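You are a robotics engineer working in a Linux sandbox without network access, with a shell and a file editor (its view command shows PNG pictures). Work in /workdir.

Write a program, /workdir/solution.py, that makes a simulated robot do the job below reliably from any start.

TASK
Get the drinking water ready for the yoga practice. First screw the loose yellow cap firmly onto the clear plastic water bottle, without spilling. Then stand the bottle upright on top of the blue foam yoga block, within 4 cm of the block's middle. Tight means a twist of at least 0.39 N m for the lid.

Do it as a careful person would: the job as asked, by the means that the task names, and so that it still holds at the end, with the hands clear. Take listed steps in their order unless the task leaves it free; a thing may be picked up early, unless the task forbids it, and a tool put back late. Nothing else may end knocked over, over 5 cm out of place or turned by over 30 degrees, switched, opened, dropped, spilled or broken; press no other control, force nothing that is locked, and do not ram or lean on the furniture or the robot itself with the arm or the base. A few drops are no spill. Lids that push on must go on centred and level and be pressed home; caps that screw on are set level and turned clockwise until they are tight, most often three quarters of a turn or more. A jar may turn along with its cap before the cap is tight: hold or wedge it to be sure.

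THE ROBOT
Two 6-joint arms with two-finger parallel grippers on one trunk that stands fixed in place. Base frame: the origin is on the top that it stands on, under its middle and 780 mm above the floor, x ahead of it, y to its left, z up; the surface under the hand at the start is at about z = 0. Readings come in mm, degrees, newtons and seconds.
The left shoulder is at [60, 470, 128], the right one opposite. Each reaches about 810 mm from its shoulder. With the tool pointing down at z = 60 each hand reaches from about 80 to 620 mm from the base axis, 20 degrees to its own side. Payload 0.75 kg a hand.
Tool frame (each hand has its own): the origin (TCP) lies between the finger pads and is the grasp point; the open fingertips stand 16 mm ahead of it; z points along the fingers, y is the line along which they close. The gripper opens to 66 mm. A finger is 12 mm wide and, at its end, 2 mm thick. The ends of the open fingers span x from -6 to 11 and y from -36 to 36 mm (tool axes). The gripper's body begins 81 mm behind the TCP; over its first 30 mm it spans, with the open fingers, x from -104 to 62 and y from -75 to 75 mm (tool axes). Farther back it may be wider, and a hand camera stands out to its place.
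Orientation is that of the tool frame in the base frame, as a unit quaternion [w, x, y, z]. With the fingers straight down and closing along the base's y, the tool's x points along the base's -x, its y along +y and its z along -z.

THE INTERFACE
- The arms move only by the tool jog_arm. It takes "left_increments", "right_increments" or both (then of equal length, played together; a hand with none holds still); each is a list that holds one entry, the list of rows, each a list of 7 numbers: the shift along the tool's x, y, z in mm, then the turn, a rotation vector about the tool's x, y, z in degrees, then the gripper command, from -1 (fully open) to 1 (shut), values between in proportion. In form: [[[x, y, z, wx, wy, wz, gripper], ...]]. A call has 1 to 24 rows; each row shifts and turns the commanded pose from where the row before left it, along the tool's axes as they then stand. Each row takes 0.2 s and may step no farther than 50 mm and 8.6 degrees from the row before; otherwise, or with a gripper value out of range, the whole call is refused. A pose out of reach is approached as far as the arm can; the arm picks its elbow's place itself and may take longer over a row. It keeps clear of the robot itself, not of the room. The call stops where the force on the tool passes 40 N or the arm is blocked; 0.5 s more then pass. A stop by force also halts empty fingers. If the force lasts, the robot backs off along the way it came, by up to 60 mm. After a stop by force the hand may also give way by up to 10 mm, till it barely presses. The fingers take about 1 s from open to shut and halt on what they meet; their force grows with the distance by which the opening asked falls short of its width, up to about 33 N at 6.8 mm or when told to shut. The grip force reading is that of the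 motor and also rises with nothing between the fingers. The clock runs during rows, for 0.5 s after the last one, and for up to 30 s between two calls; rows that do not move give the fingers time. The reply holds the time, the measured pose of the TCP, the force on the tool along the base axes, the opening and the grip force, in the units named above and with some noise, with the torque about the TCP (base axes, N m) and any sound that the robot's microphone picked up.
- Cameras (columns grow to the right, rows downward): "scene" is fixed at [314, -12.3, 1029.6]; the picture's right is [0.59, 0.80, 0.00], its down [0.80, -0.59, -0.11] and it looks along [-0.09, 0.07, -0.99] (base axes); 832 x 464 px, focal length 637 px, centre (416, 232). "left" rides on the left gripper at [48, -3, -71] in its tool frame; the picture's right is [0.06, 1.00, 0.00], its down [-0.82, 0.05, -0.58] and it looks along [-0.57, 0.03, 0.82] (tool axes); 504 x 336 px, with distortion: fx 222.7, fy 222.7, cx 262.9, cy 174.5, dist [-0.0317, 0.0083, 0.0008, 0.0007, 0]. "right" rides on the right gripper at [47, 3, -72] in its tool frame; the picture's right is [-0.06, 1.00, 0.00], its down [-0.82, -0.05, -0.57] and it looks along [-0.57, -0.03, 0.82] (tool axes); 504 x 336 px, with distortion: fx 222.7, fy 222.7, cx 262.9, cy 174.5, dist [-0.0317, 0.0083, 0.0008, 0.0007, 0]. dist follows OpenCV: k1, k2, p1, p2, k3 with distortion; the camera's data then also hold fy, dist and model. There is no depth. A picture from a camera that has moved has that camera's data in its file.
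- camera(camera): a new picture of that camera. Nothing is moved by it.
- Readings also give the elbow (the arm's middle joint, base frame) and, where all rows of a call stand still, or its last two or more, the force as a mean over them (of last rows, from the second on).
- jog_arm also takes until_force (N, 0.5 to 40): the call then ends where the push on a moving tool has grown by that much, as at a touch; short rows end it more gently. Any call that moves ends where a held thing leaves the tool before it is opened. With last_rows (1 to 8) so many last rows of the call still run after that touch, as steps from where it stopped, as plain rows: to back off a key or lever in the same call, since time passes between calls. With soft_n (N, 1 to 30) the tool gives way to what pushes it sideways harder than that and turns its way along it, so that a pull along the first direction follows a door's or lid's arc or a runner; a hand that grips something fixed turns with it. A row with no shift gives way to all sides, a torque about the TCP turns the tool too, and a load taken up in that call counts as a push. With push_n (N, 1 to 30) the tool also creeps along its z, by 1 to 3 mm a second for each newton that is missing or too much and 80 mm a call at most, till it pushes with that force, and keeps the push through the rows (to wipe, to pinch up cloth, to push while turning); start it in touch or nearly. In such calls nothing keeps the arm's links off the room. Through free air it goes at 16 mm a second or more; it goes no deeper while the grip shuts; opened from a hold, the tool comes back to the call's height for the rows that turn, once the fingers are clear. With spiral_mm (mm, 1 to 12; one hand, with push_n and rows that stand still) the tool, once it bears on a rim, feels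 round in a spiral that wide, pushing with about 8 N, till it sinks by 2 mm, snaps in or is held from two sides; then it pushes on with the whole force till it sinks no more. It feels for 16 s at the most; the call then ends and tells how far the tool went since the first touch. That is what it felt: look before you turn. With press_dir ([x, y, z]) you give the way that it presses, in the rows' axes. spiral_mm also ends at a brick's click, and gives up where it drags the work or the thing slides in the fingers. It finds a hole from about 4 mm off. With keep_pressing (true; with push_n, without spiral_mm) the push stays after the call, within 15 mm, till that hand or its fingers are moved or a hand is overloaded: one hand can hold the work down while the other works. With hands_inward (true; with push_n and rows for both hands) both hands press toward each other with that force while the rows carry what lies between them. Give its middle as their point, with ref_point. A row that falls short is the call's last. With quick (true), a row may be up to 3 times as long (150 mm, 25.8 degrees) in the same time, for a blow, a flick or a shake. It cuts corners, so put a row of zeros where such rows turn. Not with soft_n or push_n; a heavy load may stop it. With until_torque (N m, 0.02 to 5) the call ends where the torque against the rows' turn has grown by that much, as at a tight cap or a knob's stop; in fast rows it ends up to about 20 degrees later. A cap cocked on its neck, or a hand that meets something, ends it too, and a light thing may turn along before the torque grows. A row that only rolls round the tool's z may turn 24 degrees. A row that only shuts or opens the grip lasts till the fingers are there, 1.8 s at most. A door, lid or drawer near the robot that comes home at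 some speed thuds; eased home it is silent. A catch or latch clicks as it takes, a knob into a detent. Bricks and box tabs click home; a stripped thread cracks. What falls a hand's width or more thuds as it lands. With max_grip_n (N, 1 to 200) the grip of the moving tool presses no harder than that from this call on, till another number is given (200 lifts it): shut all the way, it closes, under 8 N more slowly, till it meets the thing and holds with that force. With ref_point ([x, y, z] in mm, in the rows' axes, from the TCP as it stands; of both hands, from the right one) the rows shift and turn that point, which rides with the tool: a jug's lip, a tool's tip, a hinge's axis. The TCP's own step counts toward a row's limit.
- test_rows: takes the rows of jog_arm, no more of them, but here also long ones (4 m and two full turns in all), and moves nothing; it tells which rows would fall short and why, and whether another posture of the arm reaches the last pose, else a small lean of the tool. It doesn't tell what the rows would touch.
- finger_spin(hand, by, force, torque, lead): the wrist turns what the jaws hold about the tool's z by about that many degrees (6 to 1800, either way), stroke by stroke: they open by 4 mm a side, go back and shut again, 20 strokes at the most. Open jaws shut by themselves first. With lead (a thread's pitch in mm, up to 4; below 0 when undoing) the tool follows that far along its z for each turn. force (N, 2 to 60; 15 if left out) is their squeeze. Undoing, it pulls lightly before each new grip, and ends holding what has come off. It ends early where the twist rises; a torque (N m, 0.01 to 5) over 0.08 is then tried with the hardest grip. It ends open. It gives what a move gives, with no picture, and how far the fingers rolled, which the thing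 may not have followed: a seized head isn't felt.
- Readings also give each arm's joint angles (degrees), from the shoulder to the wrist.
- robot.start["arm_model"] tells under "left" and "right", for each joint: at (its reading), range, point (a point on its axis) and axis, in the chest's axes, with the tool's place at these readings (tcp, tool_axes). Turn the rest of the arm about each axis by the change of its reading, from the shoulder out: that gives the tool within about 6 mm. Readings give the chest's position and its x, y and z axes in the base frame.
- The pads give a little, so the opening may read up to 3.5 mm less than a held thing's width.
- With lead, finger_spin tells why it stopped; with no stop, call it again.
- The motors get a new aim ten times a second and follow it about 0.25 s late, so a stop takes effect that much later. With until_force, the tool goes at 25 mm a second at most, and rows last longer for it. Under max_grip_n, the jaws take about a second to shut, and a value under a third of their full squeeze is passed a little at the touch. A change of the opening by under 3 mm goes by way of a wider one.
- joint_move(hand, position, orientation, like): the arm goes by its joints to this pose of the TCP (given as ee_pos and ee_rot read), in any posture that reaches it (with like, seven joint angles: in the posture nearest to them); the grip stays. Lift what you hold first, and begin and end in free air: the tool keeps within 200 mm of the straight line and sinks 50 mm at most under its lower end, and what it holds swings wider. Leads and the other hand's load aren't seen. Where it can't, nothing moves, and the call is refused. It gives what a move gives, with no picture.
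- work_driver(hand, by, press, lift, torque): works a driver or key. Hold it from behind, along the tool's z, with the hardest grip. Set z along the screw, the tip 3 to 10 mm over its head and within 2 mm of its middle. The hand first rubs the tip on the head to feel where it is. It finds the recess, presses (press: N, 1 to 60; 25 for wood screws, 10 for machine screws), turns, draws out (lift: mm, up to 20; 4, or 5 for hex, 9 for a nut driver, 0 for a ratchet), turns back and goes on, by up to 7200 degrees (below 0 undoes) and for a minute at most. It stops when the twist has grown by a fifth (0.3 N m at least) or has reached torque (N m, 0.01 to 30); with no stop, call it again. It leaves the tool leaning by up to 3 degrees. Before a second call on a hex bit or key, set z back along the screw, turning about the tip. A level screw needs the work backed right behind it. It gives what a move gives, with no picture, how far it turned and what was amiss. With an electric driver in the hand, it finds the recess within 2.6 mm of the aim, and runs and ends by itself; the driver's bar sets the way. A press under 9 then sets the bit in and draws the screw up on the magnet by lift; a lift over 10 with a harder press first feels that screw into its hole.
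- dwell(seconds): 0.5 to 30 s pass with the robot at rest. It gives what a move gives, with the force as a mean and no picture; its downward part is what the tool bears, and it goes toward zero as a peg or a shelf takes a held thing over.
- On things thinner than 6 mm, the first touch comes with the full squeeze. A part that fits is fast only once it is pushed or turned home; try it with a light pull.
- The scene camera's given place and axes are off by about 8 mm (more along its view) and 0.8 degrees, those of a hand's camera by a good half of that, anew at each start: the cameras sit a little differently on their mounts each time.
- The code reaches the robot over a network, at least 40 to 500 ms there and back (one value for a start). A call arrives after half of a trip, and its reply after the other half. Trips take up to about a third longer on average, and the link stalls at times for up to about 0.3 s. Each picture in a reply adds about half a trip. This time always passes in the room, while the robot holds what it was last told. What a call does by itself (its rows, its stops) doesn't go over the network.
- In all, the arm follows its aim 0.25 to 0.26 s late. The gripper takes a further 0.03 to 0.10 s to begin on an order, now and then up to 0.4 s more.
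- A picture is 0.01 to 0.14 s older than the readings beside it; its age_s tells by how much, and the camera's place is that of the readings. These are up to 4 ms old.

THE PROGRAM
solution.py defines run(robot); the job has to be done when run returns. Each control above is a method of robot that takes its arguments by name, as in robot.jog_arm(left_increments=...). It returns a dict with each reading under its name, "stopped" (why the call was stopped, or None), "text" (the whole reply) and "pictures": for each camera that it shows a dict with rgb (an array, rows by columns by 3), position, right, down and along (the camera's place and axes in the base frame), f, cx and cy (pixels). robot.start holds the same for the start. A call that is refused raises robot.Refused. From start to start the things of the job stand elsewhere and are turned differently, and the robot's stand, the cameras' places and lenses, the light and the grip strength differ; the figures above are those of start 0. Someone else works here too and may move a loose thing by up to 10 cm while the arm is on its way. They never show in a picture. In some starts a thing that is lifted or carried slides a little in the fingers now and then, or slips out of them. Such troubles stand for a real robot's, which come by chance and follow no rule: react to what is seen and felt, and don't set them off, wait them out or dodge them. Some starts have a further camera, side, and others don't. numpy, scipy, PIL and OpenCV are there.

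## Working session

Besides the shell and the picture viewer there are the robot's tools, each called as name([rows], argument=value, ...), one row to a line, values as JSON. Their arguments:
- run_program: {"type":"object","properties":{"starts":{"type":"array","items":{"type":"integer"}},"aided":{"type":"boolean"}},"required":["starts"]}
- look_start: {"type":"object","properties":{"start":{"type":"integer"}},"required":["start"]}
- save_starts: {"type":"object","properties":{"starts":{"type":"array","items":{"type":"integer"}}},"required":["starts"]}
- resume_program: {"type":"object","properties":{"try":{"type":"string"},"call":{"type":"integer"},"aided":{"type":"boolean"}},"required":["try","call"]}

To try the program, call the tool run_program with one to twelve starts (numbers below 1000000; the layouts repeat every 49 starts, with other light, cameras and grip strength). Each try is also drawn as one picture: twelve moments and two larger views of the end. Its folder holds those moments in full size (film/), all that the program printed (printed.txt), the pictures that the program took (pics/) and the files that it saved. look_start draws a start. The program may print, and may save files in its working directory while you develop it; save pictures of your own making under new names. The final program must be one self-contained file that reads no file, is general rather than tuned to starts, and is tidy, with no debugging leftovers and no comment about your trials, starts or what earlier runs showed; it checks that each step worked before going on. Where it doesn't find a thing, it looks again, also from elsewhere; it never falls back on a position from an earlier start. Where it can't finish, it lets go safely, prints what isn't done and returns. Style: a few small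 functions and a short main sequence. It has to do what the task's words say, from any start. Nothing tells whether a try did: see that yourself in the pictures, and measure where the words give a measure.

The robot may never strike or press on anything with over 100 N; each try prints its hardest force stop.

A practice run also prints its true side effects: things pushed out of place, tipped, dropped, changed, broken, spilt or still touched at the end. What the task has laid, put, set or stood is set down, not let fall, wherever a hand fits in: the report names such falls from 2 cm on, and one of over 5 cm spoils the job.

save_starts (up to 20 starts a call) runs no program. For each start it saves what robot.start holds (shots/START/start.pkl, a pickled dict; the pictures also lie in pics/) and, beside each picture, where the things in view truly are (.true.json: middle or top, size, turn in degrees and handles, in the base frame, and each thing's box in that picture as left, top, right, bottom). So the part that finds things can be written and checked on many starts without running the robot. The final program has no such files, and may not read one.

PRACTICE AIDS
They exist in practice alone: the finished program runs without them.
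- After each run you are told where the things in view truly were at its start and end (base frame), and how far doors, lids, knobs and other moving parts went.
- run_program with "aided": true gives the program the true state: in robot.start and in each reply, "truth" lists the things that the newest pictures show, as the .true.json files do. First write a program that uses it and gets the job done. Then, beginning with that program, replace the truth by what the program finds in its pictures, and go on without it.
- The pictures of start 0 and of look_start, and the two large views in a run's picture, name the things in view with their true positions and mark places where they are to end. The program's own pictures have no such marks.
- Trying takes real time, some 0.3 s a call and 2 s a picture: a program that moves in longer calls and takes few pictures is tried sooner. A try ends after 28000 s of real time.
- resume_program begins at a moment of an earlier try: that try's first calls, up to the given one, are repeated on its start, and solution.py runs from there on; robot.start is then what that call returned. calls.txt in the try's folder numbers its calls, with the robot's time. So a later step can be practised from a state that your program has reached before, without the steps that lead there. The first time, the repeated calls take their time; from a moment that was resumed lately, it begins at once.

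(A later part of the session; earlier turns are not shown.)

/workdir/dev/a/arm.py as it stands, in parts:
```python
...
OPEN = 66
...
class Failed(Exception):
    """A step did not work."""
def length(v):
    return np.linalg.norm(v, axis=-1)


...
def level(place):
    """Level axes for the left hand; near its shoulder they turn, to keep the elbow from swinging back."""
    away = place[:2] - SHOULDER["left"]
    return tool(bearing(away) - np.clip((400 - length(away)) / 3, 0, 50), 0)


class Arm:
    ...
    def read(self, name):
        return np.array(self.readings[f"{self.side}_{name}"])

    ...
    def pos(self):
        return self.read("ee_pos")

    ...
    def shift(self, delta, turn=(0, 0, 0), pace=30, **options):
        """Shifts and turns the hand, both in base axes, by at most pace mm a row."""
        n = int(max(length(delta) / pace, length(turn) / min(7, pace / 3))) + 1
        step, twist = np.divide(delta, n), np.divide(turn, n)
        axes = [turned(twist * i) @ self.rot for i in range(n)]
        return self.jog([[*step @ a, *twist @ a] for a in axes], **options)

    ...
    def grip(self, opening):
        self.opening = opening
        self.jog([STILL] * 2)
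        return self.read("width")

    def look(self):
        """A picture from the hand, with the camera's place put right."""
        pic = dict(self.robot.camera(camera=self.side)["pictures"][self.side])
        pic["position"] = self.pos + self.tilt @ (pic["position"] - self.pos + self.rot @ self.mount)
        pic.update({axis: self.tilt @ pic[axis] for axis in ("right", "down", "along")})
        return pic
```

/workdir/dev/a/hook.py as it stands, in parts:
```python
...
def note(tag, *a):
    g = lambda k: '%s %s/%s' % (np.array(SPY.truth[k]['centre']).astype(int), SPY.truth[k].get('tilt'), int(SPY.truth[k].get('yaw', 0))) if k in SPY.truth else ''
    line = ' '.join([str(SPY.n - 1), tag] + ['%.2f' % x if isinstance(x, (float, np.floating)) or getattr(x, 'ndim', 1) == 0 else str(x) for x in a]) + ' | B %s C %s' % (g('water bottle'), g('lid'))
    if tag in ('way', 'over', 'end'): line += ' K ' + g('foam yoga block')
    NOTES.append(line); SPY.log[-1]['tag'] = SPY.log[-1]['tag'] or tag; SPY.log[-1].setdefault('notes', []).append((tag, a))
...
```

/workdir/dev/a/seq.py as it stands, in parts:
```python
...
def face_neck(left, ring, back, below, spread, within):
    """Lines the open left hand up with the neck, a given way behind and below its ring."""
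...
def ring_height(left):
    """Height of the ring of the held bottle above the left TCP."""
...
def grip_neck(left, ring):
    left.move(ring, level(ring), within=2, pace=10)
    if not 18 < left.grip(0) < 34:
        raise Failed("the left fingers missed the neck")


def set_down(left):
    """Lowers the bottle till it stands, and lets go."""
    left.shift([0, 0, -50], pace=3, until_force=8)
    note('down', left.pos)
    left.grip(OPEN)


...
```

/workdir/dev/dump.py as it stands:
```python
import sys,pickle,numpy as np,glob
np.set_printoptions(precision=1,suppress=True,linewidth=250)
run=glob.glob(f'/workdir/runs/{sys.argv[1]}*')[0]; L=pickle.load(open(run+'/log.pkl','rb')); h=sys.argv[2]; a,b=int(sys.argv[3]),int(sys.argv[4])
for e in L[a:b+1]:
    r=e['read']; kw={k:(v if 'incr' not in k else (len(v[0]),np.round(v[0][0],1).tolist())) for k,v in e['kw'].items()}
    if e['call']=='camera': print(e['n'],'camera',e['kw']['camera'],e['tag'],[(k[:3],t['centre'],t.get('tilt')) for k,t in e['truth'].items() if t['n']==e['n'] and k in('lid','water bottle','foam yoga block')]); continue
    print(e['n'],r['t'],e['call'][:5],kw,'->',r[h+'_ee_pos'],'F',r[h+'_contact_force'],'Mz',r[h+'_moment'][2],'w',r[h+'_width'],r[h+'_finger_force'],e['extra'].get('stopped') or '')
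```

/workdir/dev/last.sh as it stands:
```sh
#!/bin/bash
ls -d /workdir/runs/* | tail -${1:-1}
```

run_program(starts=[0], aided=true)

```text
start 0: the program ran to its end; ended at 38 s after 32 calls; force stops 0; side effects: none; picture: runs/018_start0/film.png
truly, at the start (base frame, mm): water bottle middle [303.0, -24.0, 107.0], turned 123.0 degrees; foam yoga block middle [409.0, 196.0, 38.0], turned -73.0 degrees; lid middle [280.0, -150.0, 7.0], turned -90.0 degrees
truly, at the end (base frame, mm): water bottle middle [303.0, -36.0, 107.0], turned 120.0 degrees; foam yoga block middle [409.0, 196.0, 38.0], turned -73.0 degrees; lid middle [280.0, -150.0, 7.0], turned -90.0 degrees
CRASH 33 Failed('stopped in row 1 (left hand): the held thing left the tool; the commanded pose is now the measured one') ['slide_over', 'move']
```

```bash
cd /workdir; cat $(dev/last.sh)/notes.txt
```

```text
3 survey bottle 1.00 [316.8 -32.4  75. ] | B [303 -24 107] 0/123 C [ 280 -150    7] 0/-90
4 survey cap 1.00 [ 291.4 -162.     6.5] | B [303 -24 107] 0/123 C [ 280 -150    7] 0/-90
5 survey block 0.91 [428. 182.] | B [303 -24 107] 0/123 C [ 280 -150    7] 0/-90
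8 ring 0.93 [319.5 -10.1 203.7] lean -6.00 rel [ -7.3  11.9 136.5] | B [303 -24 107] 0/123 C [ 280 -150    7] 0/-90
11 ring 0.87 [316.2 -11.  203. ] lean -0.90 rel [-2.  -5.2 67.6] | B [303 -24 107] 0/123 C [ 280 -150    7] 0/-90
17 ring 0.96 [315.6 -12.3 202.6] lean -2.40 rel [-3.8 -2.2 35. ] | B [303 -24 107] 0/123 C [ 280 -150    7] 0/-90
21 ring 1.00 [314.3 -13.5 201.4] lean -0.90 rel [-1.9 -1.7 -0.4] | B [303 -24 107] 0/123 C [ 280 -150    7] 0/-90
21 spot [196.8 -52.4] | B [303 -24 107] 0/123 C [ 280 -150    7] 0/-90
25 height 1.00 0.67 [314.4 -13.9 200.6] 23.70 | B [303 -24 107] 0/123 C [ 280 -150    7] 0/-90
30 height 1.50 0.71 [315.  -13.4 213.2] 23.60 | B [305 -27 119] 2/122 C [ 280 -150    7] 0/-90
   ! 32 jog_arm stopped in row 1 (left hand): the held thing left the tool; the commanded pose is now the measured one
Traceback (most recent call last):
  File "solution.py", line 564, in run
    try: _run(SPY)
         ~~~~^^^^^
  File "solution.py", line 523, in run
    ring = slide_over(left, ring, ring[:2] + spot - bottle)
  File "solution.py", line 356, in slide_over
    left.move(place, level(place), within=5, pace=7)
    ~~~~~~~~~^^^^^^^^^^^^^^^^^^^^^^^^^^^^^^^^^^^^^^^
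  File "solution.py", line 109, in move
    raise Failed(stopped)
<run_path>.Failed: stopped in row 1 (left hand): the held thing left the tool; the commanded pose is now the measured one
```

```bash
cd /workdir/dev; python3 dump.py 018 left 22 33; python3 dump.py 017 left 31 37
```

```text
22 27.1 jog_a {'left_increments': (1, [-1.8, -1.8, -0.4, 0.0, -0.4, 0.1, -1.0])} -> [316.5, -12.9, 201.1] F [0.8, 4.7, 4.8] Mz -0.11 w 65.9 0.1 
23 28.1 jog_a {'left_increments': (1, [-0.2, -2.3, -0.5, 0.1, 0.2, -0.0, -1.0])} -> [314.4, -13.8, 201.1] F [0.0, 2.4, 3.6] Mz -0.07 w 65.9 0.1 
24 29.8 jog_a {'left_increments': (2, [0.0, 0.0, 0.0, 0.0, 0.0, 0.0, 1.0])} -> [314.4, -13.9, 200.6] F [-0.1, 3.2, 3.4] Mz -0.09 w 23.7 33.2 
25 camera left height [('wat', [303.0, -24.0, 107.0], 0), ('foa', [409.0, 196.0, 38.0], 0), ('lid', [280.0, -150.0, 7.0], 0)]
26 31.5 jog_a {'left_increments': (3, [-4.7, -0.3, 0.0, 0.1, 0.0, 0.0, 1.0])} -> [313.9, -15.0, 201.1] F [1.1, 0.5, -8.5] Mz 0.13 w 23.7 33.1 
27 32.8 jog_a {'left_increments': (3, [-4.5, 0.1, -0.3, 0.0, -0.3, -0.1, 1.0])} -> [313.9, -14.7, 201.2] F [-0.7, -1.7, -14.2] Mz 0.06 w 23.6 33.3 
28 34.2 jog_a {'left_increments': (3, [-4.5, 0.0, -0.3, 0.0, -0.8, 0.0, 1.0])} -> [313.8, -14.4, 209.2] F [1.4, -5.2, -12.0] Mz 0.09 w 23.6 33.1 
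29 35.1 jog_a {'left_increments': (1, [-5.4, 0.4, -0.2, -0.3, -0.8, 0.5, 1.0])} -> [315.0, -13.4, 213.2] F [0.9, -1.8, -14.3] Mz -0.06 w 23.6 33.0 
30 camera left height [('wat', [305.0, -27.0, 119.0], 2), ('foa', [409.0, 196.0, 38.0], 0), ('lid', [280.0, -150.0, 7.0], 0)]
31 36.8 jog_a {'left_increments': (3, [-0.1, -6.6, -2.0, 0.6, -0.1, 0.0, 1.0])} -> [297.3, -18.9, 233.9] F [7.1, -13.5, -4.1] Mz -0.07 w 2.5 0.1 
32 37.7 jog_a {'left_increments': (3, [6.4, -0.2, -1.2, 0.1, 0.9, -0.1, 1.0])} -> [296.1, -18.6, 231.7] F [-1.1, 1.6, -2.7] Mz -0.03 w 0.2 25.5 stopped in row 1 (left hand): the held thing left the tool; the commanded pose is now the measured one
31 34.5 jog_a {'left_increments': (1, [-2.4, -2.1, -3.2, 0.1, -0.0, -0.3, -1.0])} -> [281.4, -20.1, 217.0] F [7.7, -12.5, -6.0] Mz -0.09 w 65.9 0.2 
32 36.2 jog_a {'left_increments': (2, [0.0, 0.0, 0.0, 0.0, 0.0, 0.0, 1.0])} -> [280.2, -20.0, 218.3] F [6.9, -12.2, -0.6] Mz -0.09 w 23.9 33.0 
33 camera left height [('wat', [285.0, -26.0, 109.0], 10), ('foa', [409.0, 196.0, 38.0], 0), ('lid', [280.0, -150.0, 7.0], 0)]
34 38.1 jog_a {'left_increments': (3, [-4.7, -0.1, 0.0, -0.0, 0.2, -0.1, 1.0])} -> [280.5, -18.4, 219.6] F [2.2, -0.8, -10.6] Mz -0.12 w 22.7 32.9 
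35 39.7 jog_a {'left_increments': (3, [-4.2, -0.4, 0.3, 0.1, -0.5, 0.0, 1.0])} -> [277.9, -19.8, 239.7] F [0.3, -3.3, -6.3] Mz 0.11 w 0.0 10.8 
36 40.6 jog_a {'left_increments': (2, [3.7, 1.1, 0.5, -0.2, 0.3, 0.1, 1.0])} -> [277.4, -19.9, 240.7] F [-0.5, 0.0, -0.8] Mz -0.09 w 0.0 26.0 stopped in row 1 (left hand): the held thing left the tool; the commanded pose is now the measured one
```

```bash
cd /workdir/dev; cat a/arm.py; cat a/seq.py
```

```text
"""Screws the yellow cap onto the water bottle and stands the bottle on the yoga block.

The left hand, held level, carries and steadies the bottle; the right hand, pointing down, handles the cap.
Lengths are in mm, angles in degrees, places in the base frame.
"""
from collections import namedtuple

import cv2
import numpy as np
from scipy.ndimage import map_coordinates
from scipy.spatial.transform import Rotation

UP = np.array([0.0, 0.0, 1.0])
SHOULDER = {"left": np.array([60.0, 470.0]), "right": np.array([60.0, -470.0])}
WORK_AREA = np.array([300.0, -70.0])
OPEN = 66
BLOCK_Z = 76
STILL = [0] * 6


class Failed(Exception):
    """A step did not work."""


def length(v):
    return np.linalg.norm(v, axis=-1)


def unit(v):
    return v / length(v)[..., None]


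def bearing(v):
    return np.degrees(np.arctan2(v[1], v[0]))


def toward(angle):
    return np.array([np.cos(np.radians(angle)), np.sin(np.radians(angle))])


def turned(rotvec):
    return Rotation.from_rotvec(rotvec, degrees=True).as_matrix()


def tool(yaw, pitch):
    """Tool axes for a heading and a pitch (0 is level, 90 straight down)."""
    return turned([0, 0, yaw]) @ turned([0, 90 + pitch, 0])


def level(place):
    """Level axes for the left hand; near its shoulder they turn, to keep the elbow from swinging back."""
    away = place[:2] - SHOULDER["left"]
    return tool(bearing(away) - np.clip((400 - length(away)) / 3, 0, 50), 0)


class Arm:
    """One arm, steered by its readings. lean is the hand's measured tilt against them, in the arm's own axes."""

    def __init__(self, robot, side, readings):
        self.robot, self.side, self.readings = robot, side, readings
        self.shoulder, self.opening, self.lean = SHOULDER[side], OPEN, np.zeros(3)
        self.mount = mount_offset(readings["pictures"][side], self.pos, self.rot, self.read("width"))

    def read(self, name):
        return np.array(self.readings[f"{self.side}_{name}"])

    @property
    def pos(self):
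        return self.read("ee_pos")

    @property
    def rot(self):
        return Rotation.from_quat(np.roll(self.read("ee_rot"), -1)).as_matrix()

    @property
    def tilt(self):
        return turned(turned([0, 0, self.heading(self.pos)]) @ self.lean)

    def heading(self, place):
        return bearing(place[:2] - self.shoulder)

    def out(self, heading, reach, z):
        return np.r_[self.shoulder + reach * toward(heading), z]

    def jog(self, rows, **options):
        rows = [[*map(float, row), 1 - 2 * self.opening / OPEN] for row in rows]
        for i in range(0, len(rows), 24):
            reply = self.robot.jog_arm(**{f"{self.side}_increments": [rows[i:i + 24]]}, **options)
            self.readings.update(reply)
            if reply["stopped"]:
                return reply["stopped"]

    def shift(self, delta, turn=(0, 0, 0), pace=30, **options):
        """Shifts and turns the hand, both in base axes, by at most pace mm a row."""
        n = int(max(length(delta) / pace, length(turn) / min(7, pace / 3))) + 1
        step, twist = np.divide(delta, n), np.divide(turn, n)
        axes = [turned(twist * i) @ self.rot for i in range(n)]
        return self.jog([[*step @ a, *twist @ a] for a in axes], **options)

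    def move(self, pos, rot, within=1.5, pace=30):
        """Goes to a pose, and corrects what the soft joints leave over."""
        for _ in range(7):
            delta = pos - self.pos
            turn = Rotation.from_matrix(rot @ (self.tilt @ self.rot).T).as_rotvec(degrees=True)
            if length(delta) < within and length(turn) < max(1, within / 2):
                return
            stopped = self.shift(delta, turn, pace)
            if stopped:
                raise Failed(stopped)

    def roll_to(self, angle):
        """Turns the last joint to an angle."""
        turn = angle - self.read("joint angles")[6]
        n = int(abs(turn) / 20) + 1
        self.jog([[0, 0, 0, 0, 0, turn / n]] * n)

    def swing_level(self, pos):
        """Goes by the joints to a level pose, as rows would flip the wrist on the way."""
        heading = self.heading(pos)
        quat = np.roll(Rotation.from_matrix(tool(heading, 0)).as_quat(), 1)
        self.readings.update(self.robot.joint_move(hand=self.side, position=pos.tolist(), orientation=quat.tolist(),
                                                   like=[-float(heading), -20, 0, 140, 0, -30, 0]))

    def grip(self, opening):
        self.opening = opening
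        self.jog([STILL] * 2)
        return self.read("width")

    def look(self):
        """A picture from the hand, with the camera's place put right."""
        pic = dict(self.robot.camera(camera=self.side)["pictures"][self.side])
        pic["position"] = self.pos + self.tilt @ (pic["position"] - self.pos + self.rot @ self.mount)
        pic.update({axis: self.tilt @ pic[axis] for axis in ("right", "down", "along")})
        return pic


def lookout(arm, heading=52):
    """Draws a downward hand back to where it overlooks the table and hides little of it."""
    heading *= -np.sign(arm.shoulder[1])
    arm.move(arm.out(heading, 260, 380), tool(heading, 75), within=15, pace=45)


def views(right):
    """Pictures from the fixed cameras and the right hand, again and again with that arm elsewhere."""
    for heading in (52, 75, 25, 0):
        lookout(right, heading)
        for name in ("scene", "side"):
            if name in right.robot.start["pictures"]:
                yield right.robot.camera(camera=name)["pictures"][name]
        yield right.look()


def survey(right, name, shape, least):
    """Rough place of a thing on the table."""
    for pic in views(right):
        if shape is None:
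            score, place = find_block(pic, WORK_AREA + [0, 240], 280)
        else:
            score, place, _ = find_round(pic, shape, np.r_[WORK_AREA, shape.z], 300)
        note('survey', name, score, place)
        if score > least:
            return place[:2]
    raise Failed(f"the {name} was not found")


def see_ring(left, ring, spread, height):
    """Place of the neck ring as the level left hand sees it; also trues up that hand's roll."""
    score, ring, lean = find_round(left.look(), RING, ring, spread, height)
    note('ring', score, ring, 'lean', lean, 'rel', (ring - left.pos) @ level(ring))
    if score < 0.6:
        raise Failed("the left hand does not see the bottle's neck")
    return ring, lean


def face_neck(left, ring, back, below, spread, within):
    """Lines the open left hand up with the neck, a given way behind and below its ring."""
    for _ in range(4):
        axes = level(ring)
        left.move(ring - back * axes[:, 2] - below * UP, axes, within=within / 2, pace=10 + back / 5)
        before, (ring, lean) = ring, see_ring(left, ring, spread, min(spread, 35))
        if back > 0:
            left.lean[0] -= lean / 3
        if length((ring - before) @ axes * [0.5, 1, 0.5]) < within:
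            break
    return ring


def reach_neck(left, ring):
    """Brings the open left fingers round the neck from afar."""
    for back, spread, within in ((150, 130, 20), (70, 110, 6), (35, 25, 4), (0, 15, 3)):
        ring = face_neck(left, ring, back, 3, spread, within)
    return ring


def ring_height(left):
    """Height of the ring of the held bottle above the left TCP."""
    pic, heights = left.look(), np.arange(-30, 15, 0.5)
    places = np.c_[left.pos + np.outer(heights, UP), 0 * heights]
    scores = outline_fit(pic, yellowness(pic), RING._replace(arc=50, hollow=True), places)
    note('height', heights[scores.argmax()], scores.max(), left.pos, left.read('width'))
    return heights[scores.argmax()]


def grip_neck(left, ring):
    left.move(ring, level(ring), within=2, pace=10)
    if not 18 < left.grip(0) < 34:
        raise Failed("the left fingers missed the neck")


def set_down(left):
    """Lowers the bottle till it stands, and lets go."""
    left.shift([0, 0, -50], pace=3, until_force=8)
    note('down', left.pos)
    left.grip(OPEN)


def slide_over(left, ring, goal):
    """Carries the open bottle just clear of the table, in short stages; sets it down where it slips."""
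    for _ in range(5):
        grip_neck(left, ring)
        standing, held = left.pos[2], ring_height(left)
        place = np.r_[left.pos[:2], standing + 14]
        left.move(place, level(place), within=3, pace=6)
        while ring_height(left) > held - 6 and length(goal - place[:2]) > 1:
            ahead = goal - place[:2]
            place[:2] += ahead * min(1, 20 / length(ahead))
            left.move(place, level(place), within=5, pace=7)
        set_down(left)
        ring = face_neck(left, np.r_[left.pos[:2], ring[2]], 0, 3, 25, 3)
        if length(goal - ring[:2]) < 20:
            return ring
    raise Failed("the bottle keeps slipping")


def work_spot(bottle, cap, block):
    """The nearest place for the bottle that both hands reach well and that leaves room round the cap."""
    spots = bottle + lattice([260, 260], 5)
    path = bottle + np.linspace(0.2, 1, 5)[:, None, None] * (spots - bottle)
    reach = np.maximum(0, [length(spots - SHOULDER["right"]) - 440, length(spots - SHOULDER["left"]) - 710]).sum(0)
    crowding = np.maximum(0, [140 - length(spots - cap), 190 - length(spots), 75 - length(path - cap).min(0),
                              175 - length(path - block).min(0)]).sum(0)
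    return spots[(length(spots - bottle) + 10 * reach + 20 * crowding).argmin()]


def steady(left, ring):
    """Holds the bottle down by its shoulder, clear of the right hand."""
    for below, within in ((24, 2.5), (40, 1.5)):
        ring = np.r_[face_neck(left, ring, 0, below, 10, within)[:2], ring[2]]
    if not 38 < left.grip(0) < 62:
        raise Failed("the left fingers missed the bottle")
    left.shift([0, 0, -8])
    note('steady', left.pos, left.read('width'))
    return ring


def see_cap(right, cap, spread):
    score, cap, _ = find_round(right.look(), CAP, cap, spread)
    note('cap', score, cap)
    if score < 0.6:
        raise Failed("the right hand does not see the cap")
    return cap


def pick_cap(right, cap, bottle):
    """Finds the cap from two heights, which also gives the hand's tilt, and takes it from above."""
    cap = np.r_[cap, CAP.z]
    roll = np.clip((right.heading(cap) - bearing(cap[:2] - bottle) + 180) % 360 - 180, -140, 140)
    axes = tool(right.heading(cap) - roll, 90)
    right.move(cap + 270 * UP, tool(right.heading(cap), 90), within=15)
    right.roll_to(roll)
    right.move(cap + 165 * UP, axes, within=3)
    high = see_cap(right, cap, 130)
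    if length(high - cap) > 25:
        right.move(high + 165 * UP, axes, within=3)
        high = see_cap(right, high, 25)
    if length(high[:2] - bottle) < 110:
        raise Failed("the cap lies too near the bottle")
    right.move(high + 45 * UP, axes)
    cap = see_cap(right, high, 18)
    slope = np.degrees((high - cap) / 120) @ turned([0, 0, right.heading(cap)])
    right.lean += [-slope[1], slope[0], 0]
    note('lean', right.lean)
    right.grip(50)
    for _ in range(2):
        right.move(cap + 24 * UP, axes, pace=10)
        cap = see_cap(right, cap, 12)
    right.move(cap + 24 * UP, axes, within=1, pace=10)
    right.jog([STILL] * 8, push_n=4)
    note('touch', right.pos)
    width = right.grip(0)
    note('capgrip', right.pos, width)
    if not 26 < width < 35:
        raise Failed("the right fingers missed the cap")
    right.move(np.r_[cap[:2], 270], axes, within=10, pace=20)


def seat_cap(right, bottle):
    """Lines the held cap up with the neck and feels it onto the rim."""
    ring, spread = np.r_[bottle, RING.z], 60
    right.roll_to(-140)
    axes = tool(right.heading(ring) + 140, 90)
    for aside, above in ((40, 80), (30, 60), (24, 50)):
        right.move(ring - aside * axes[:, 0] + above * UP, axes, pace=20)
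        score, ring, _ = find_round(right.look(), RING, ring, spread)
        note('top', score, ring)
        if score < 0.55:
            raise Failed("the right hand does not see the neck")
        spread = 15
    right.move(ring + 42 * UP, axes, within=1, pace=10)
    note('above', right.pos); right.look(); LEFT.look(); note('above', right.pos)
    right.jog([STILL] * 5, push_n=8, spiral_mm=5)
    right.look(); LEFT.look(); note('seated', right.pos)


def twist(right):
    return abs(right.read("moment")[2])


def screw_cap(right):
    """Turns the cap till it is tight, taking a new grip where the wrist runs out."""
    total, peak, nudges = 0, 0, 0
    while peak < 0.65 and nudges < 15:
        if right.read("joint angles")[6] > 150:
            right.grip(46)
            right.roll_to(-60)
            right.grip(0)
        angle = right.read("joint angles")[6]
        if twist(right) < 0.25:
            right.jog([[0, 0, 0, 0, 0, 6]] * int(min(24, (165 - angle) / 6)), until_torque=0.2, push_n=5)
        else:
            right.jog([[0, 0, 0, 0, 0, 3]])
            nudges += 1
        total += right.read("joint angles")[6] - angle
        peak = max(peak, twist(right))
        right.look(); note('turn', total, right.pos, right.read('moment')[2], LEFT.read('moment')[2], right.read('width'), LEFT.read('width'))
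        if total > 900:
            raise Failed("the cap does not take the thread")
    right.jog([[0, 0, 0, 0, 0, -10]])
    right.grip(50)
    right.shift(50 * UP, pace=15)
    right.roll_to(0)
    right.grip(OPEN)


def way_to_block(right, cap):
    """Way from the capped bottle to the block's middle, both taken from one picture."""
    for pic in views(right):
        cap_score, top, _ = find_round(pic, CAP, cap, 70)
        block_score, block = find_block(pic, WORK_AREA + [0, 240], 280)
        note('way', cap_score, top, block_score, block)
        if cap_score > 0.55 and block_score > 0.4:
            return block - top[:2]
    raise Failed("the bottle and the block were not seen together")


def stand_on_block(left, right, ring):
    left.shift(8 * UP)
    left.grip(OPEN)
    left.move(ring - 3 * UP, level(ring), within=3, pace=10)
    left.look(); note('free')
    way = way_to_block(right, np.r_[ring[:2], 211])
    grip_neck(left, ring)
    ring_height(left)
    lift = BLOCK_Z + 25
    place = left.pos + lift * UP
    left.move(place, level(place), within=5, pace=12)
    for _ in range(4):
        place[:2] += way
        left.move(place, level(place), within=3, pace=15)
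        ring_height(left)
        way = way_to_block(right, np.r_[place[:2], 211 + lift])
        note('over', left.pos, way)
        if length(way) < 10:
            break
    set_down(left)
    left.look()
    left.move(place + 50 * UP, level(place), within=8, pace=15)
    left.move(left.out(-15, 440, 380), tool(-15, 0), within=15)
    note('end', way_to_block(right, np.r_[place[:2], 211 + BLOCK_Z]))


def run(robot):
    global LEFT
    readings = dict(robot.start)
    left, right = Arm(robot, "left", readings), Arm(robot, "right", readings)
    LEFT = left
    lookout(left)
    bottle, cap, block = survey(right, "bottle", BODY, 0.6), survey(right, "cap", CAP, 0.7), survey(right, "block", None, 0.45)
    left.swing_level(left.out(left.heading(bottle), 330, 200))
    ring = reach_neck(left, np.r_[bottle, RING.z])
    spot = work_spot(bottle, cap, block)
    note('spot', spot)
    if length(spot - bottle) > 15:
        ring = slide_over(left, ring, ring[:2] + spot - bottle)
        bottle = spot
    ring = steady(left, ring)
    pick_cap(right, cap, bottle)
    seat_cap(right, bottle)
    screw_cap(right)
    stand_on_block(left, right, ring)
```

```bash
cd /workdir/dev; cat a/vis.py; cat a/hook.py; cat build.sh; cat dump.py; cat show.py; ls /workdir /workdir/runs
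```

```text
def project(pic, points):
    """Pixel places of points given in the base frame."""
    c = (points - pic["position"]) @ np.transpose([pic["right"], pic["down"], pic["along"]])
    xy = c[..., :2] / np.maximum(c[..., 2:], 1)
    r2 = np.minimum((xy ** 2).sum(-1, keepdims=True), 4)
    k1, k2 = pic.get("dist", [0, 0])[:2]
    return xy * (1 + k1 * r2 + k2 * r2 ** 2) * [pic["f"], pic.get("fy", pic["f"])] + [pic["cx"], pic["cy"]]


def sample(pic, image, points):
    """Values of an image at points given in the base frame; NaN outside it."""
    u, v = np.moveaxis(project(pic, points), -1, 0)
    return map_coordinates(image, [v, u], order=1, cval=np.nan)


def lattice(spread, step):
    """Points of a regular grid round the origin."""
    ticks = [np.arange(-(s // d), s // d + 1) * d for s, d in zip(spread, np.broadcast_to(step, len(spread)))]
    return np.stack(np.meshgrid(*ticks), -1).reshape(-1, len(spread))


def channels(pic):
    return cv2.split(cv2.GaussianBlur(pic["rgb"].astype(np.float32), (0, 0), 0.6))


def yellowness(pic):
    red, green, blue = channels(pic)
    yellow = np.minimum.reduce([green, 0.85 * red, 2.7 * green - red]) - blue
    return np.clip((yellow / (green + 25) - 0.05) / 0.65, 0, 1)


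def greyness(pic):
    """High on the clear bottle, low on wood, NaN on dark and on blue things."""
    red, green, blue = channels(pic)
    return np.where((red > 45) & (blue < 1.05 * red), 1 - 2 * yellowness(pic), np.nan)


def blueness(pic):
    """1 on the block, -1 on the table, 0 on the dark arms."""
    red, green, blue = channels(pic)
    return np.clip(12 * (blue - red) / (green + 25) + 0.3, -1, 1) * np.clip((np.maximum(red, blue) - 35) / 20, 0, 1)


Round = namedtuple("Round", "colour z radius half_height arc edge hollow")
RING = Round(yellowness, 196, 15.5, 2.5, 100, 0.8, True)
CAP = Round(yellowness, 6.5, 15.5, 5.5, 173, 0.8, False)
BODY = Round(greyness, 75, 31, 66, 173, 3, False)


def outline_fit(pic, image, shape, places):
    """How well, from 0 to 1, an upright cylinder's outline shows at each place (x, y, z, sideways lean)."""
    centre, lean = places[:, None, :3], np.radians(places[:, None, 3:])
    view = pic["position"] - centre
    near, above = unit(view * [1, 1, 0]), np.sign(view[..., 2:])
    up = UP * np.cos(lean) + np.cross(UP, near) * np.sin(lean)
    angles = np.radians(np.linspace(-shape.arc, shape.arc, 25))[:, None]
    radial = near * np.cos(angles) + np.cross(up, near) * np.sin(angles)
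    facing = np.clip(((radial * view).sum(-1, keepdims=True) - shape.radius) / 10, -1, 1)
    edge = centre + shape.radius * radial - shape.half_height * facing * above * up
    gap = np.maximum(shape.edge, length(view)[..., None] / pic["f"])
    outward = gap * above * unit(np.cross(np.cross(up, radial), view))
    contrast = np.nan_to_num(sample(pic, image, edge - outward) - sample(pic, image, edge + outward))
    middle = np.nan_to_num(sample(pic, image, centre + 0.3 * shape.radius * radial[:, ::4])).mean(1)
    filling = np.minimum(1, 2 - 2 * middle) if shape.hollow else middle if shape.colour is yellowness else 1
    return np.clip(contrast / 0.3, -1, 1).mean(1) * filling


SIZES, W0, W1 = (3, 2, 2, 1, 1, 0.6, 0.4, 0.2, 0), 0.4, 1.0
def find_round(pic, shape, guess, spread, height=0):
    """Best fit of a round thing within spread (sideways) and height of a guess: score, centre and lean."""
    image = shape.colour(pic)
    view = guess - pic["position"]
    step = shape.radius / 6
    stride = np.clip(step * length(view) / (abs(view[2]) + 1), step, length(view) / 20)
    points = guess + lattice((spread, spread, height), (stride, step, step)) @ turned([0, 0, bearing(view)]).T
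    reach = 2 * int(20 * pic["f"] / length(view)) + 1
    points = points[sample(pic, cv2.dilate(np.nan_to_num(image), np.ones((reach, reach))), points) > 0.5]
    if len(points) == 0:
        return 0, guess, 0
    places = np.vstack([np.c_[points, np.full(len(points), lean)] for lean in ((-6, 0, 6) if height else (0,))])
    for stage, size in enumerate(SIZES):
        parts = np.array_split(places, len(places) // 4000 + 1)
        scores = np.concatenate([outline_fit(pic, image, shape, part) for part in parts])
        index = (scores / length(places[:, :3] - pic["position"]) ** (W1 if stage else W0)).argmax()
        best = places[index]
        view = best[:3] - pic["position"]
        across = 0.6 * unit(np.cross(UP, view))
        axes = np.c_[[across, np.cross(across, unit(view)), view / 40, 0 * UP], [0, 0, 0, 1.5]] if height else np.eye(4)[:2]
        places = best + size * lattice([2] * len(axes), 1) @ axes
    return scores[index], best[:3], best[3]


def find_block(pic, guess, spread):
    """Best fit of the block's footprint near a guess: the share of it that is seen, and its middle."""
    cells = guess + lattice([spread + 140] * 2, 4)
    image, n = blueness(pic), int(len(cells) ** 0.5)
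    foot, top = (np.nan_to_num(sample(pic, image, np.c_[cells, np.full(n * n, z)])) for z in (2, BLOCK_Z - 2))
    footprint, best = np.minimum(foot, top).reshape(n, n), (0, guess)
    for yaw in range(0, 180, 5):
        sides = lattice([140, 140], 4) @ np.transpose([toward(yaw), toward(yaw + 90)])
        kernel = (np.abs(sides) < [114, 75]).all(1).reshape(71, 71)
        scores = cv2.filter2D(footprint, -1, kernel / kernel.sum(), borderType=cv2.BORDER_CONSTANT).ravel()
        if scores.max() > best[0]:
            best = scores.max(), cells[scores > scores.max() - 0.01].mean(0)
    return best


def mount_offset(pic, pos, rot, width):
    """Where a hand camera truly sits against its given place, in tool axes, from the open fingertips."""
    points, normals = [], []
    for s in (1, -1):
        y = s * width / 2
        for a, b, normal, n in (((-1, y, 16), (-6.4, y, -14), (-0.7, -0.7 * s, 0), 12),
                                ((8.6, y + 2.15 * s, 16), (14.6, y + 15 * s, -14), (0.7, 0, 0.7), 12),
                                ((-1, y, 16), (8.6, y, 16), (0, -s, 0), 6)):
            points += [np.add(a, np.subtract(b, a) * part) for part in np.linspace(0.12, 0.88, n)]
            normals += [normal] * n
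    dark = np.log(np.clip(pic["rgb"].max(2).astype(np.float32), 25, 120))
    best = np.zeros(3)
    for spread, step, gap in ((14, 2, 2), (3, 1, 1), (1, 0.33, 0.6), (0.4, 0.1, 0.6)):
        offsets = best + lattice([spread] * 3, step)
        image = cv2.GaussianBlur(dark, (0, 0), max(gap, 0.8))
        outside, inside = (sample(pic, image, pos + (points + side * np.array(normals) - offsets[:, None]) @ rot.T)
                           for side in (gap, -gap))
        fingers = np.clip(np.nan_to_num(outside - inside), -1, 1).reshape(len(offsets), 2, -1).mean(2)
        best = offsets[(fingers.min(1) + 0.5 * fingers.mean(1)).argmax()]
    return best


import pickle
np.set_printoptions(precision=1, suppress=True, linewidth=220)
class Spy:
    def __init__(s, robot):
        s._r = robot; s.start = robot.start; s.Refused = robot.Refused; s.truth = {}; s.last = dict(robot.start); s.tag = 'start'; s.n = 0; s.log = []
        s._note('start', {}, robot.start)
    def _note(s, name, kw, r):
        for t in r.get('truth') or []: s.truth[t['name']] = dict(t, n=s.n)
        s.last.update({k: v for k, v in r.items() if k.startswith(('left_', 'right_')) or k == 't'})
        pics = {c: dict(p, rgb=cv2.imencode('.png', p['rgb'])[1]) for c, p in (r.get('pictures') or {}).items()}
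        extra = {k: v for k, v in r.items() if not k.startswith(('left_', 'right_', 'chest')) and k not in ('t', 'text', 'pictures', 'truth', 'arm_model') and v}
        s.log.append(dict(n=s.n, call=name, tag=s.tag, kw=kw, pics=pics, truth=dict(s.truth), extra=extra, text=r.get('text'), read={k: v for k, v in s.last.items() if k.startswith(('left_', 'right_')) or k == 't'}))
        extra = {k: v for k, v in extra.items() if 'joints allow' not in k and 'head pan' not in k and 'joints allow' not in str(v)}
        if extra and name != 'start': NOTES.append('   ! %d %s %s' % (s.n, name, str(extra.get('stopped') or extra)[:260]))
        s.n += 1
    def __getattr__(s, name):
        def call(**kw):
            r = getattr(s._r, name)(**kw); s._note(name, kw, r); return r
        return call
    def tell(s, tag, h=None):
        g = lambda k: (s.truth[k]['centre'], s.truth[k].get('yaw'), s.truth[k].get('tilt')) if k in s.truth else None
        print(s.n - 1, tag, *( [np.array(s.last[h + '_ee_pos']), 'w', s.last[h + '_width'], 'Mz', s.last[h + '_moment'][2], 'q7', s.last[h + '_joint angles'][6]] if h else []), 'B', g('water bottle'), 'C', g('lid'))
_run = run
NOTES = []
def note(tag, *a):
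    g = lambda k: '%s %s/%s' % (np.array(SPY.truth[k]['centre']).astype(int), SPY.truth[k].get('tilt'), int(SPY.truth[k].get('yaw', 0))) if k in SPY.truth else ''
    line = ' '.join([str(SPY.n - 1), tag] + ['%.2f' % x if isinstance(x, (float, np.floating)) or getattr(x, 'ndim', 1) == 0 else str(x) for x in a]) + ' | B %s C %s' % (g('water bottle'), g('lid'))
    if tag in ('way', 'over', 'end'): line += ' K ' + g('foam yoga block')
    NOTES.append(line); SPY.log[-1]['tag'] = SPY.log[-1]['tag'] or tag; SPY.log[-1].setdefault('notes', []).append((tag, a))
def run(robot):
    global SPY
    SPY = Spy(robot); SPY.tag = ''
    try: _run(SPY)
    except Exception as e:
        import traceback; NOTES.append(traceback.format_exc()); print('CRASH', SPY.n, repr(e)[:150], [f.name for f in traceback.extract_tb(e.__traceback__)][2:])
    finally:
        pickle.dump(SPY.log, open('log.pkl', 'wb')); open('notes.txt', 'w').write('\n'.join(NOTES) + '\n')
#!/bin/bash
cd /workdir/dev/a; cat arm.py vis.py seq.py hook.py > /workdir/solution.py; python3 -m pyflakes /workdir/solution.py 2>/dev/null || python3 -m py_compile /workdir/solution.py
import sys,pickle,numpy as np,glob
np.set_printoptions(precision=1,suppress=True,linewidth=250)
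run=glob.glob(f'/workdir/runs/{sys.argv[1]}*')[0]; L=pickle.load(open(run+'/log.pkl','rb')); h=sys.argv[2]; a,b=int(sys.argv[3]),int(sys.argv[4])
for e in L[a:b+1]:
    r=e['read']; kw={k:(v if 'incr' not in k else (len(v[0]),np.round(v[0][0],1).tolist())) for k,v in e['kw'].items()}
    if e['call']=='camera': print(e['n'],'camera',e['kw']['camera'],e['tag'],[(k[:3],t['centre'],t.get('tilt')) for k,t in e['truth'].items() if t['n']==e['n'] and k in('lid','water bottle','foam yoga block')]); continue
    print(e['n'],r['t'],e['call'][:5],kw,'->',r[h+'_ee_pos'],'F',r[h+'_contact_force'],'Mz',r[h+'_moment'][2],'w',r[h+'_width'],r[h+'_finger_force'],e['extra'].get('stopped') or '')
import sys
from common import *
ims=[]
for a in sys.argv[3:]:
    run,ns=a.split(':'); L=log(run)
    for n in ns.split(','):
        for e in ([L[int(n)]] if n.lstrip('-').isdigit() else [e for e in L if e['tag']==n]):
            ims+=[(dec(p)['rgb'],f"{run}:{e['n']} {c} {e['tag']}") for c,p in e['pics'].items()]
grid(ims,int(sys.argv[1]),float(sys.argv[2]))
/workdir:
__pycache__
dev
pics
runs
shots
solution.py
start0

/workdir/runs:
002_start1
004_start0
005_start0
006_start8
007_start8
008_start8
009_start8
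010_start8
011_start8
012_start8
013_start1
014_start0
014_start1
014_start10
014_start11
014_start2
014_start3
014_start4
014_start5
014_start6
014_start7
014_start8
014_start9
015_start13
015_start15
015_start17
015_start19
015_start20
015_start21
015_start22
015_start25
015_start32
015_start33
015_start37
015_start38
016_start0
017_start0
018_start0
```

```bash
cd /workdir/dev; cat ../runs/018_start0/notes.txt; python3 dump.py 018 left 28 60
```

```text
3 survey bottle 1.00 [316.8 -32.4  75. ] | B [303 -24 107] 0/123 C [ 280 -150    7] 0/-90
4 survey cap 1.00 [ 291.4 -162.     6.5] | B [303 -24 107] 0/123 C [ 280 -150    7] 0/-90
5 survey block 0.91 [428. 182.] | B [303 -24 107] 0/123 C [ 280 -150    7] 0/-90
8 ring 0.93 [319.5 -10.1 203.7] lean -6.00 rel [ -7.3  11.9 136.5] | B [303 -24 107] 0/123 C [ 280 -150    7] 0/-90
11 ring 0.87 [316.2 -11.  203. ] lean -0.90 rel [-2.  -5.2 67.6] | B [303 -24 107] 0/123 C [ 280 -150    7] 0/-90
17 ring 0.96 [315.6 -12.3 202.6] lean -2.40 rel [-3.8 -2.2 35. ] | B [303 -24 107] 0/123 C [ 280 -150    7] 0/-90
21 ring 1.00 [314.3 -13.5 201.4] lean -0.90 rel [-1.9 -1.7 -0.4] | B [303 -24 107] 0/123 C [ 280 -150    7] 0/-90
21 spot [196.8 -52.4] | B [303 -24 107] 0/123 C [ 280 -150    7] 0/-90
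25 height 1.00 0.67 [314.4 -13.9 200.6] 23.70 | B [303 -24 107] 0/123 C [ 280 -150    7] 0/-90
30 height 1.50 0.71 [315.  -13.4 213.2] 23.60 | B [305 -27 119] 2/122 C [ 280 -150    7] 0/-90
   ! 32 jog_arm stopped in row 1 (left hand): the held thing left the tool; the commanded pose is now the measured one
Traceback (most recent call last):
  File "solution.py", line 564, in run
    try: _run(SPY)
         ~~~~^^^^^
  File "solution.py", line 523, in run
    ring = slide_over(left, ring, ring[:2] + spot - bottle)
  File "solution.py", line 356, in slide_over
    left.move(place, level(place), within=5, pace=7)
    ~~~~~~~~~^^^^^^^^^^^^^^^^^^^^^^^^^^^^^^^^^^^^^^^
  File "solution.py", line 109, in move
    raise Failed(stopped)
<run_path>.Failed: stopped in row 1 (left hand): the held thing left the tool; the commanded pose is now the measured one

28 34.2 jog_a {'left_increments': (3, [-4.5, 0.0, -0.3, 0.0, -0.8, 0.0, 1.0])} -> [313.8, -14.4, 209.2] F [1.4, -5.2, -12.0] Mz 0.09 w 23.6 33.1 
29 35.1 jog_a {'left_increments': (1, [-5.4, 0.4, -0.2, -0.3, -0.8, 0.5, 1.0])} -> [315.0, -13.4, 213.2] F [0.9, -1.8, -14.3] Mz -0.06 w 23.6 33.0 
30 camera left height [('wat', [305.0, -27.0, 119.0], 2), ('foa', [409.0, 196.0, 38.0], 0), ('lid', [280.0, -150.0, 7.0], 0)]
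31 36.8 jog_a {'left_increments': (3, [-0.1, -6.6, -2.0, 0.6, -0.1, 0.0, 1.0])} -> [297.3, -18.9, 233.9] F [7.1, -13.5, -4.1] Mz -0.07 w 2.5 0.1 
32 37.7 jog_a {'left_increments': (3, [6.4, -0.2, -1.2, 0.1, 0.9, -0.1, 1.0])} -> [296.1, -18.6, 231.7] F [-1.1, 1.6, -2.7] Mz -0.03 w 0.2 25.5 stopped in row 1 (left hand): the held thing left the tool; the commanded pose is now the measured one
```

```bash
cd /workdir/dev; python3 - <<'E'
import re
s=open('a/arm.py').read()
old=s[s.index('    def move(self'):s.index('    def roll_to')]
new='''    def turn_to(self, rot):
        return Rotation.from_matrix(rot @ (self.tilt @ self.rot).T).as_rotvec(degrees=True)

    def move(self, pos, rot, within=1.5, pace=30):
        """Goes to a pose, and corrects what the soft joints leave over."""
        for _ in range(7):
            delta, turn = pos - self.pos, self.turn_to(rot)
            if length(delta) < within and length(turn) < max(1, within / 2):
                return
            stopped = self.shift(delta, turn, pace)
            if stopped:
                raise Failed(stopped)

'''
s=s.replace(old,new); open('a/arm.py','w').write(s)
s=open('a/seq.py').read()
old=s[s.index('def slide_over'):s.index('def work_spot')]
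new='''def carry(left, goal):
    """Takes the held bottle to a place in short stages, upward first; ends early where it slips."""
    held = ring_height(left)
    for _ in range(60):
        ahead = goal - left.pos
        if length(ahead) < 5:
            return
        ahead[:2] *= ahead[2] < 5
        ahead *= min(1, 20 / length(ahead))
        stopped = left.shift(ahead, left.turn_to(level(left.pos + ahead)), pace=7)
        if stopped or left.read("width") < 18 or ring_height(left) < held - 6:
            return


def slide_over(left, ring, goal):
    """Brings the open bottle to a place, just clear of the table; takes it anew where it slips."""
    for _ in range(6):
        grip_neck(left, ring)
        carry(left, np.r_[goal, left.pos[2] + 14])
        if left.read("width") > 18:
            set_down(left)
        left.grip(OPEN)
        ring = face_neck(left, np.r_[left.pos[:2], ring[2]], 35, 3, 30, 4)
        ring = face_neck(left, ring, 0, 3, 15, 3)
        if length(goal - ring[:2]) < 20:
            return ring
    raise Failed("the bottle keeps slipping")


'''
s=s.replace(old,new).replace('''    note('down', left.pos)
    left.grip(OPEN)
''','''    note('down', left.pos)
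''').replace('''    set_down(left)
    left.look()
''','''    set_down(left)
    left.grip(OPEN)
    left.look()
''')
open('a/seq.py','w').write(s)
E
./build.sh
```

```text
(no output)
```

run_program(starts=[0,2,3], aided=true)

```text
start 0: the program ran to its end; ended at 105 s after 99 calls; force stops 0; side effects: water bottle is still touched; picture: runs/019_start0/film.png
truly, at the start (base frame, mm): water bottle middle [303.0, -24.0, 107.0], turned 123.0 degrees; foam yoga block middle [409.0, 196.0, 38.0], turned -73.0 degrees; lid middle [280.0, -150.0, 7.0], turned -90.0 degrees
truly, at the end (base frame, mm): water bottle middle [189.0, -54.0, 107.0], turned 104.0 degrees; foam yoga block middle [409.0, 196.0, 38.0], turned -73.0 degrees; lid middle [280.0, -150.0, 7.0], turned -90.0 degrees; flaxseed eye pillow middle [276.0, -525.0, 12.0]; cork yoga block middle [470.0, -550.0, 38.0], turned -2.0 degrees
CRASH 100 Failed('the right fingers missed the cap') ['pick_cap']

start 2: the program ran to its end; ended at 186 s after 172 calls; force stops 0; side effects: none; picture: runs/019_start2/film.png
truly, at the start (base frame, mm): water bottle middle [307.0, -80.0, 107.0], turned 121.0 degrees; foam yoga block middle [249.0, 262.0, 38.0], turned 104.0 degrees; lid middle [230.0, -150.0, 7.0], turned -90.0 degrees
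truly, at the end (base frame, mm): water bottle middle [249.0, 279.0, 183.0], turned 106.0 degrees; foam yoga block middle [249.0, 262.0, 38.0], turned 104.0 degrees; lid middle [249.0, 279.0, 286.0], turned 7.0 degrees; hand towel middle [491.0, 570.0, 3.0]

start 3: the program ran to its end; ended at 278 s after 213 calls; force stops 0; side effects: none; picture: runs/019_start3/film.png
truly, at the start (base frame, mm): water bottle middle [224.0, -5.0, 107.0], turned -99.0 degrees; foam yoga block middle [270.0, 208.0, 38.0], turned -149.0 degrees; lid middle [280.0, -200.0, 7.0], turned -90.0 degrees; left prop table drawer middle [322.0, 88.0, -117.0], slid to 0.0 (shut 0.0, open 705.0)
truly, at the end (base frame, mm): water bottle middle [217.0, 176.0, 183.0], turned -87.0 degrees; foam yoga block middle [270.0, 208.0, 38.0], turned -149.0 degrees; lid middle [217.0, 176.0, 286.0], turned -66.0 degrees; flaxseed eye pillow middle [276.0, -575.0, 12.0]; cork yoga block middle [470.0, -600.0, 38.0], turned -2.0 degrees; hand towel middle [541.0, 520.0, 3.0]
truly, parts that move: left prop table drawer slides from 0 (shut) to 705 (open) mm: 0 at the start, 0 to 0 on the way, 0 at the end
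CRASH 214 Failed('the bottle and the block were not seen together') ['stand_on_block', 'way_to_block']
```

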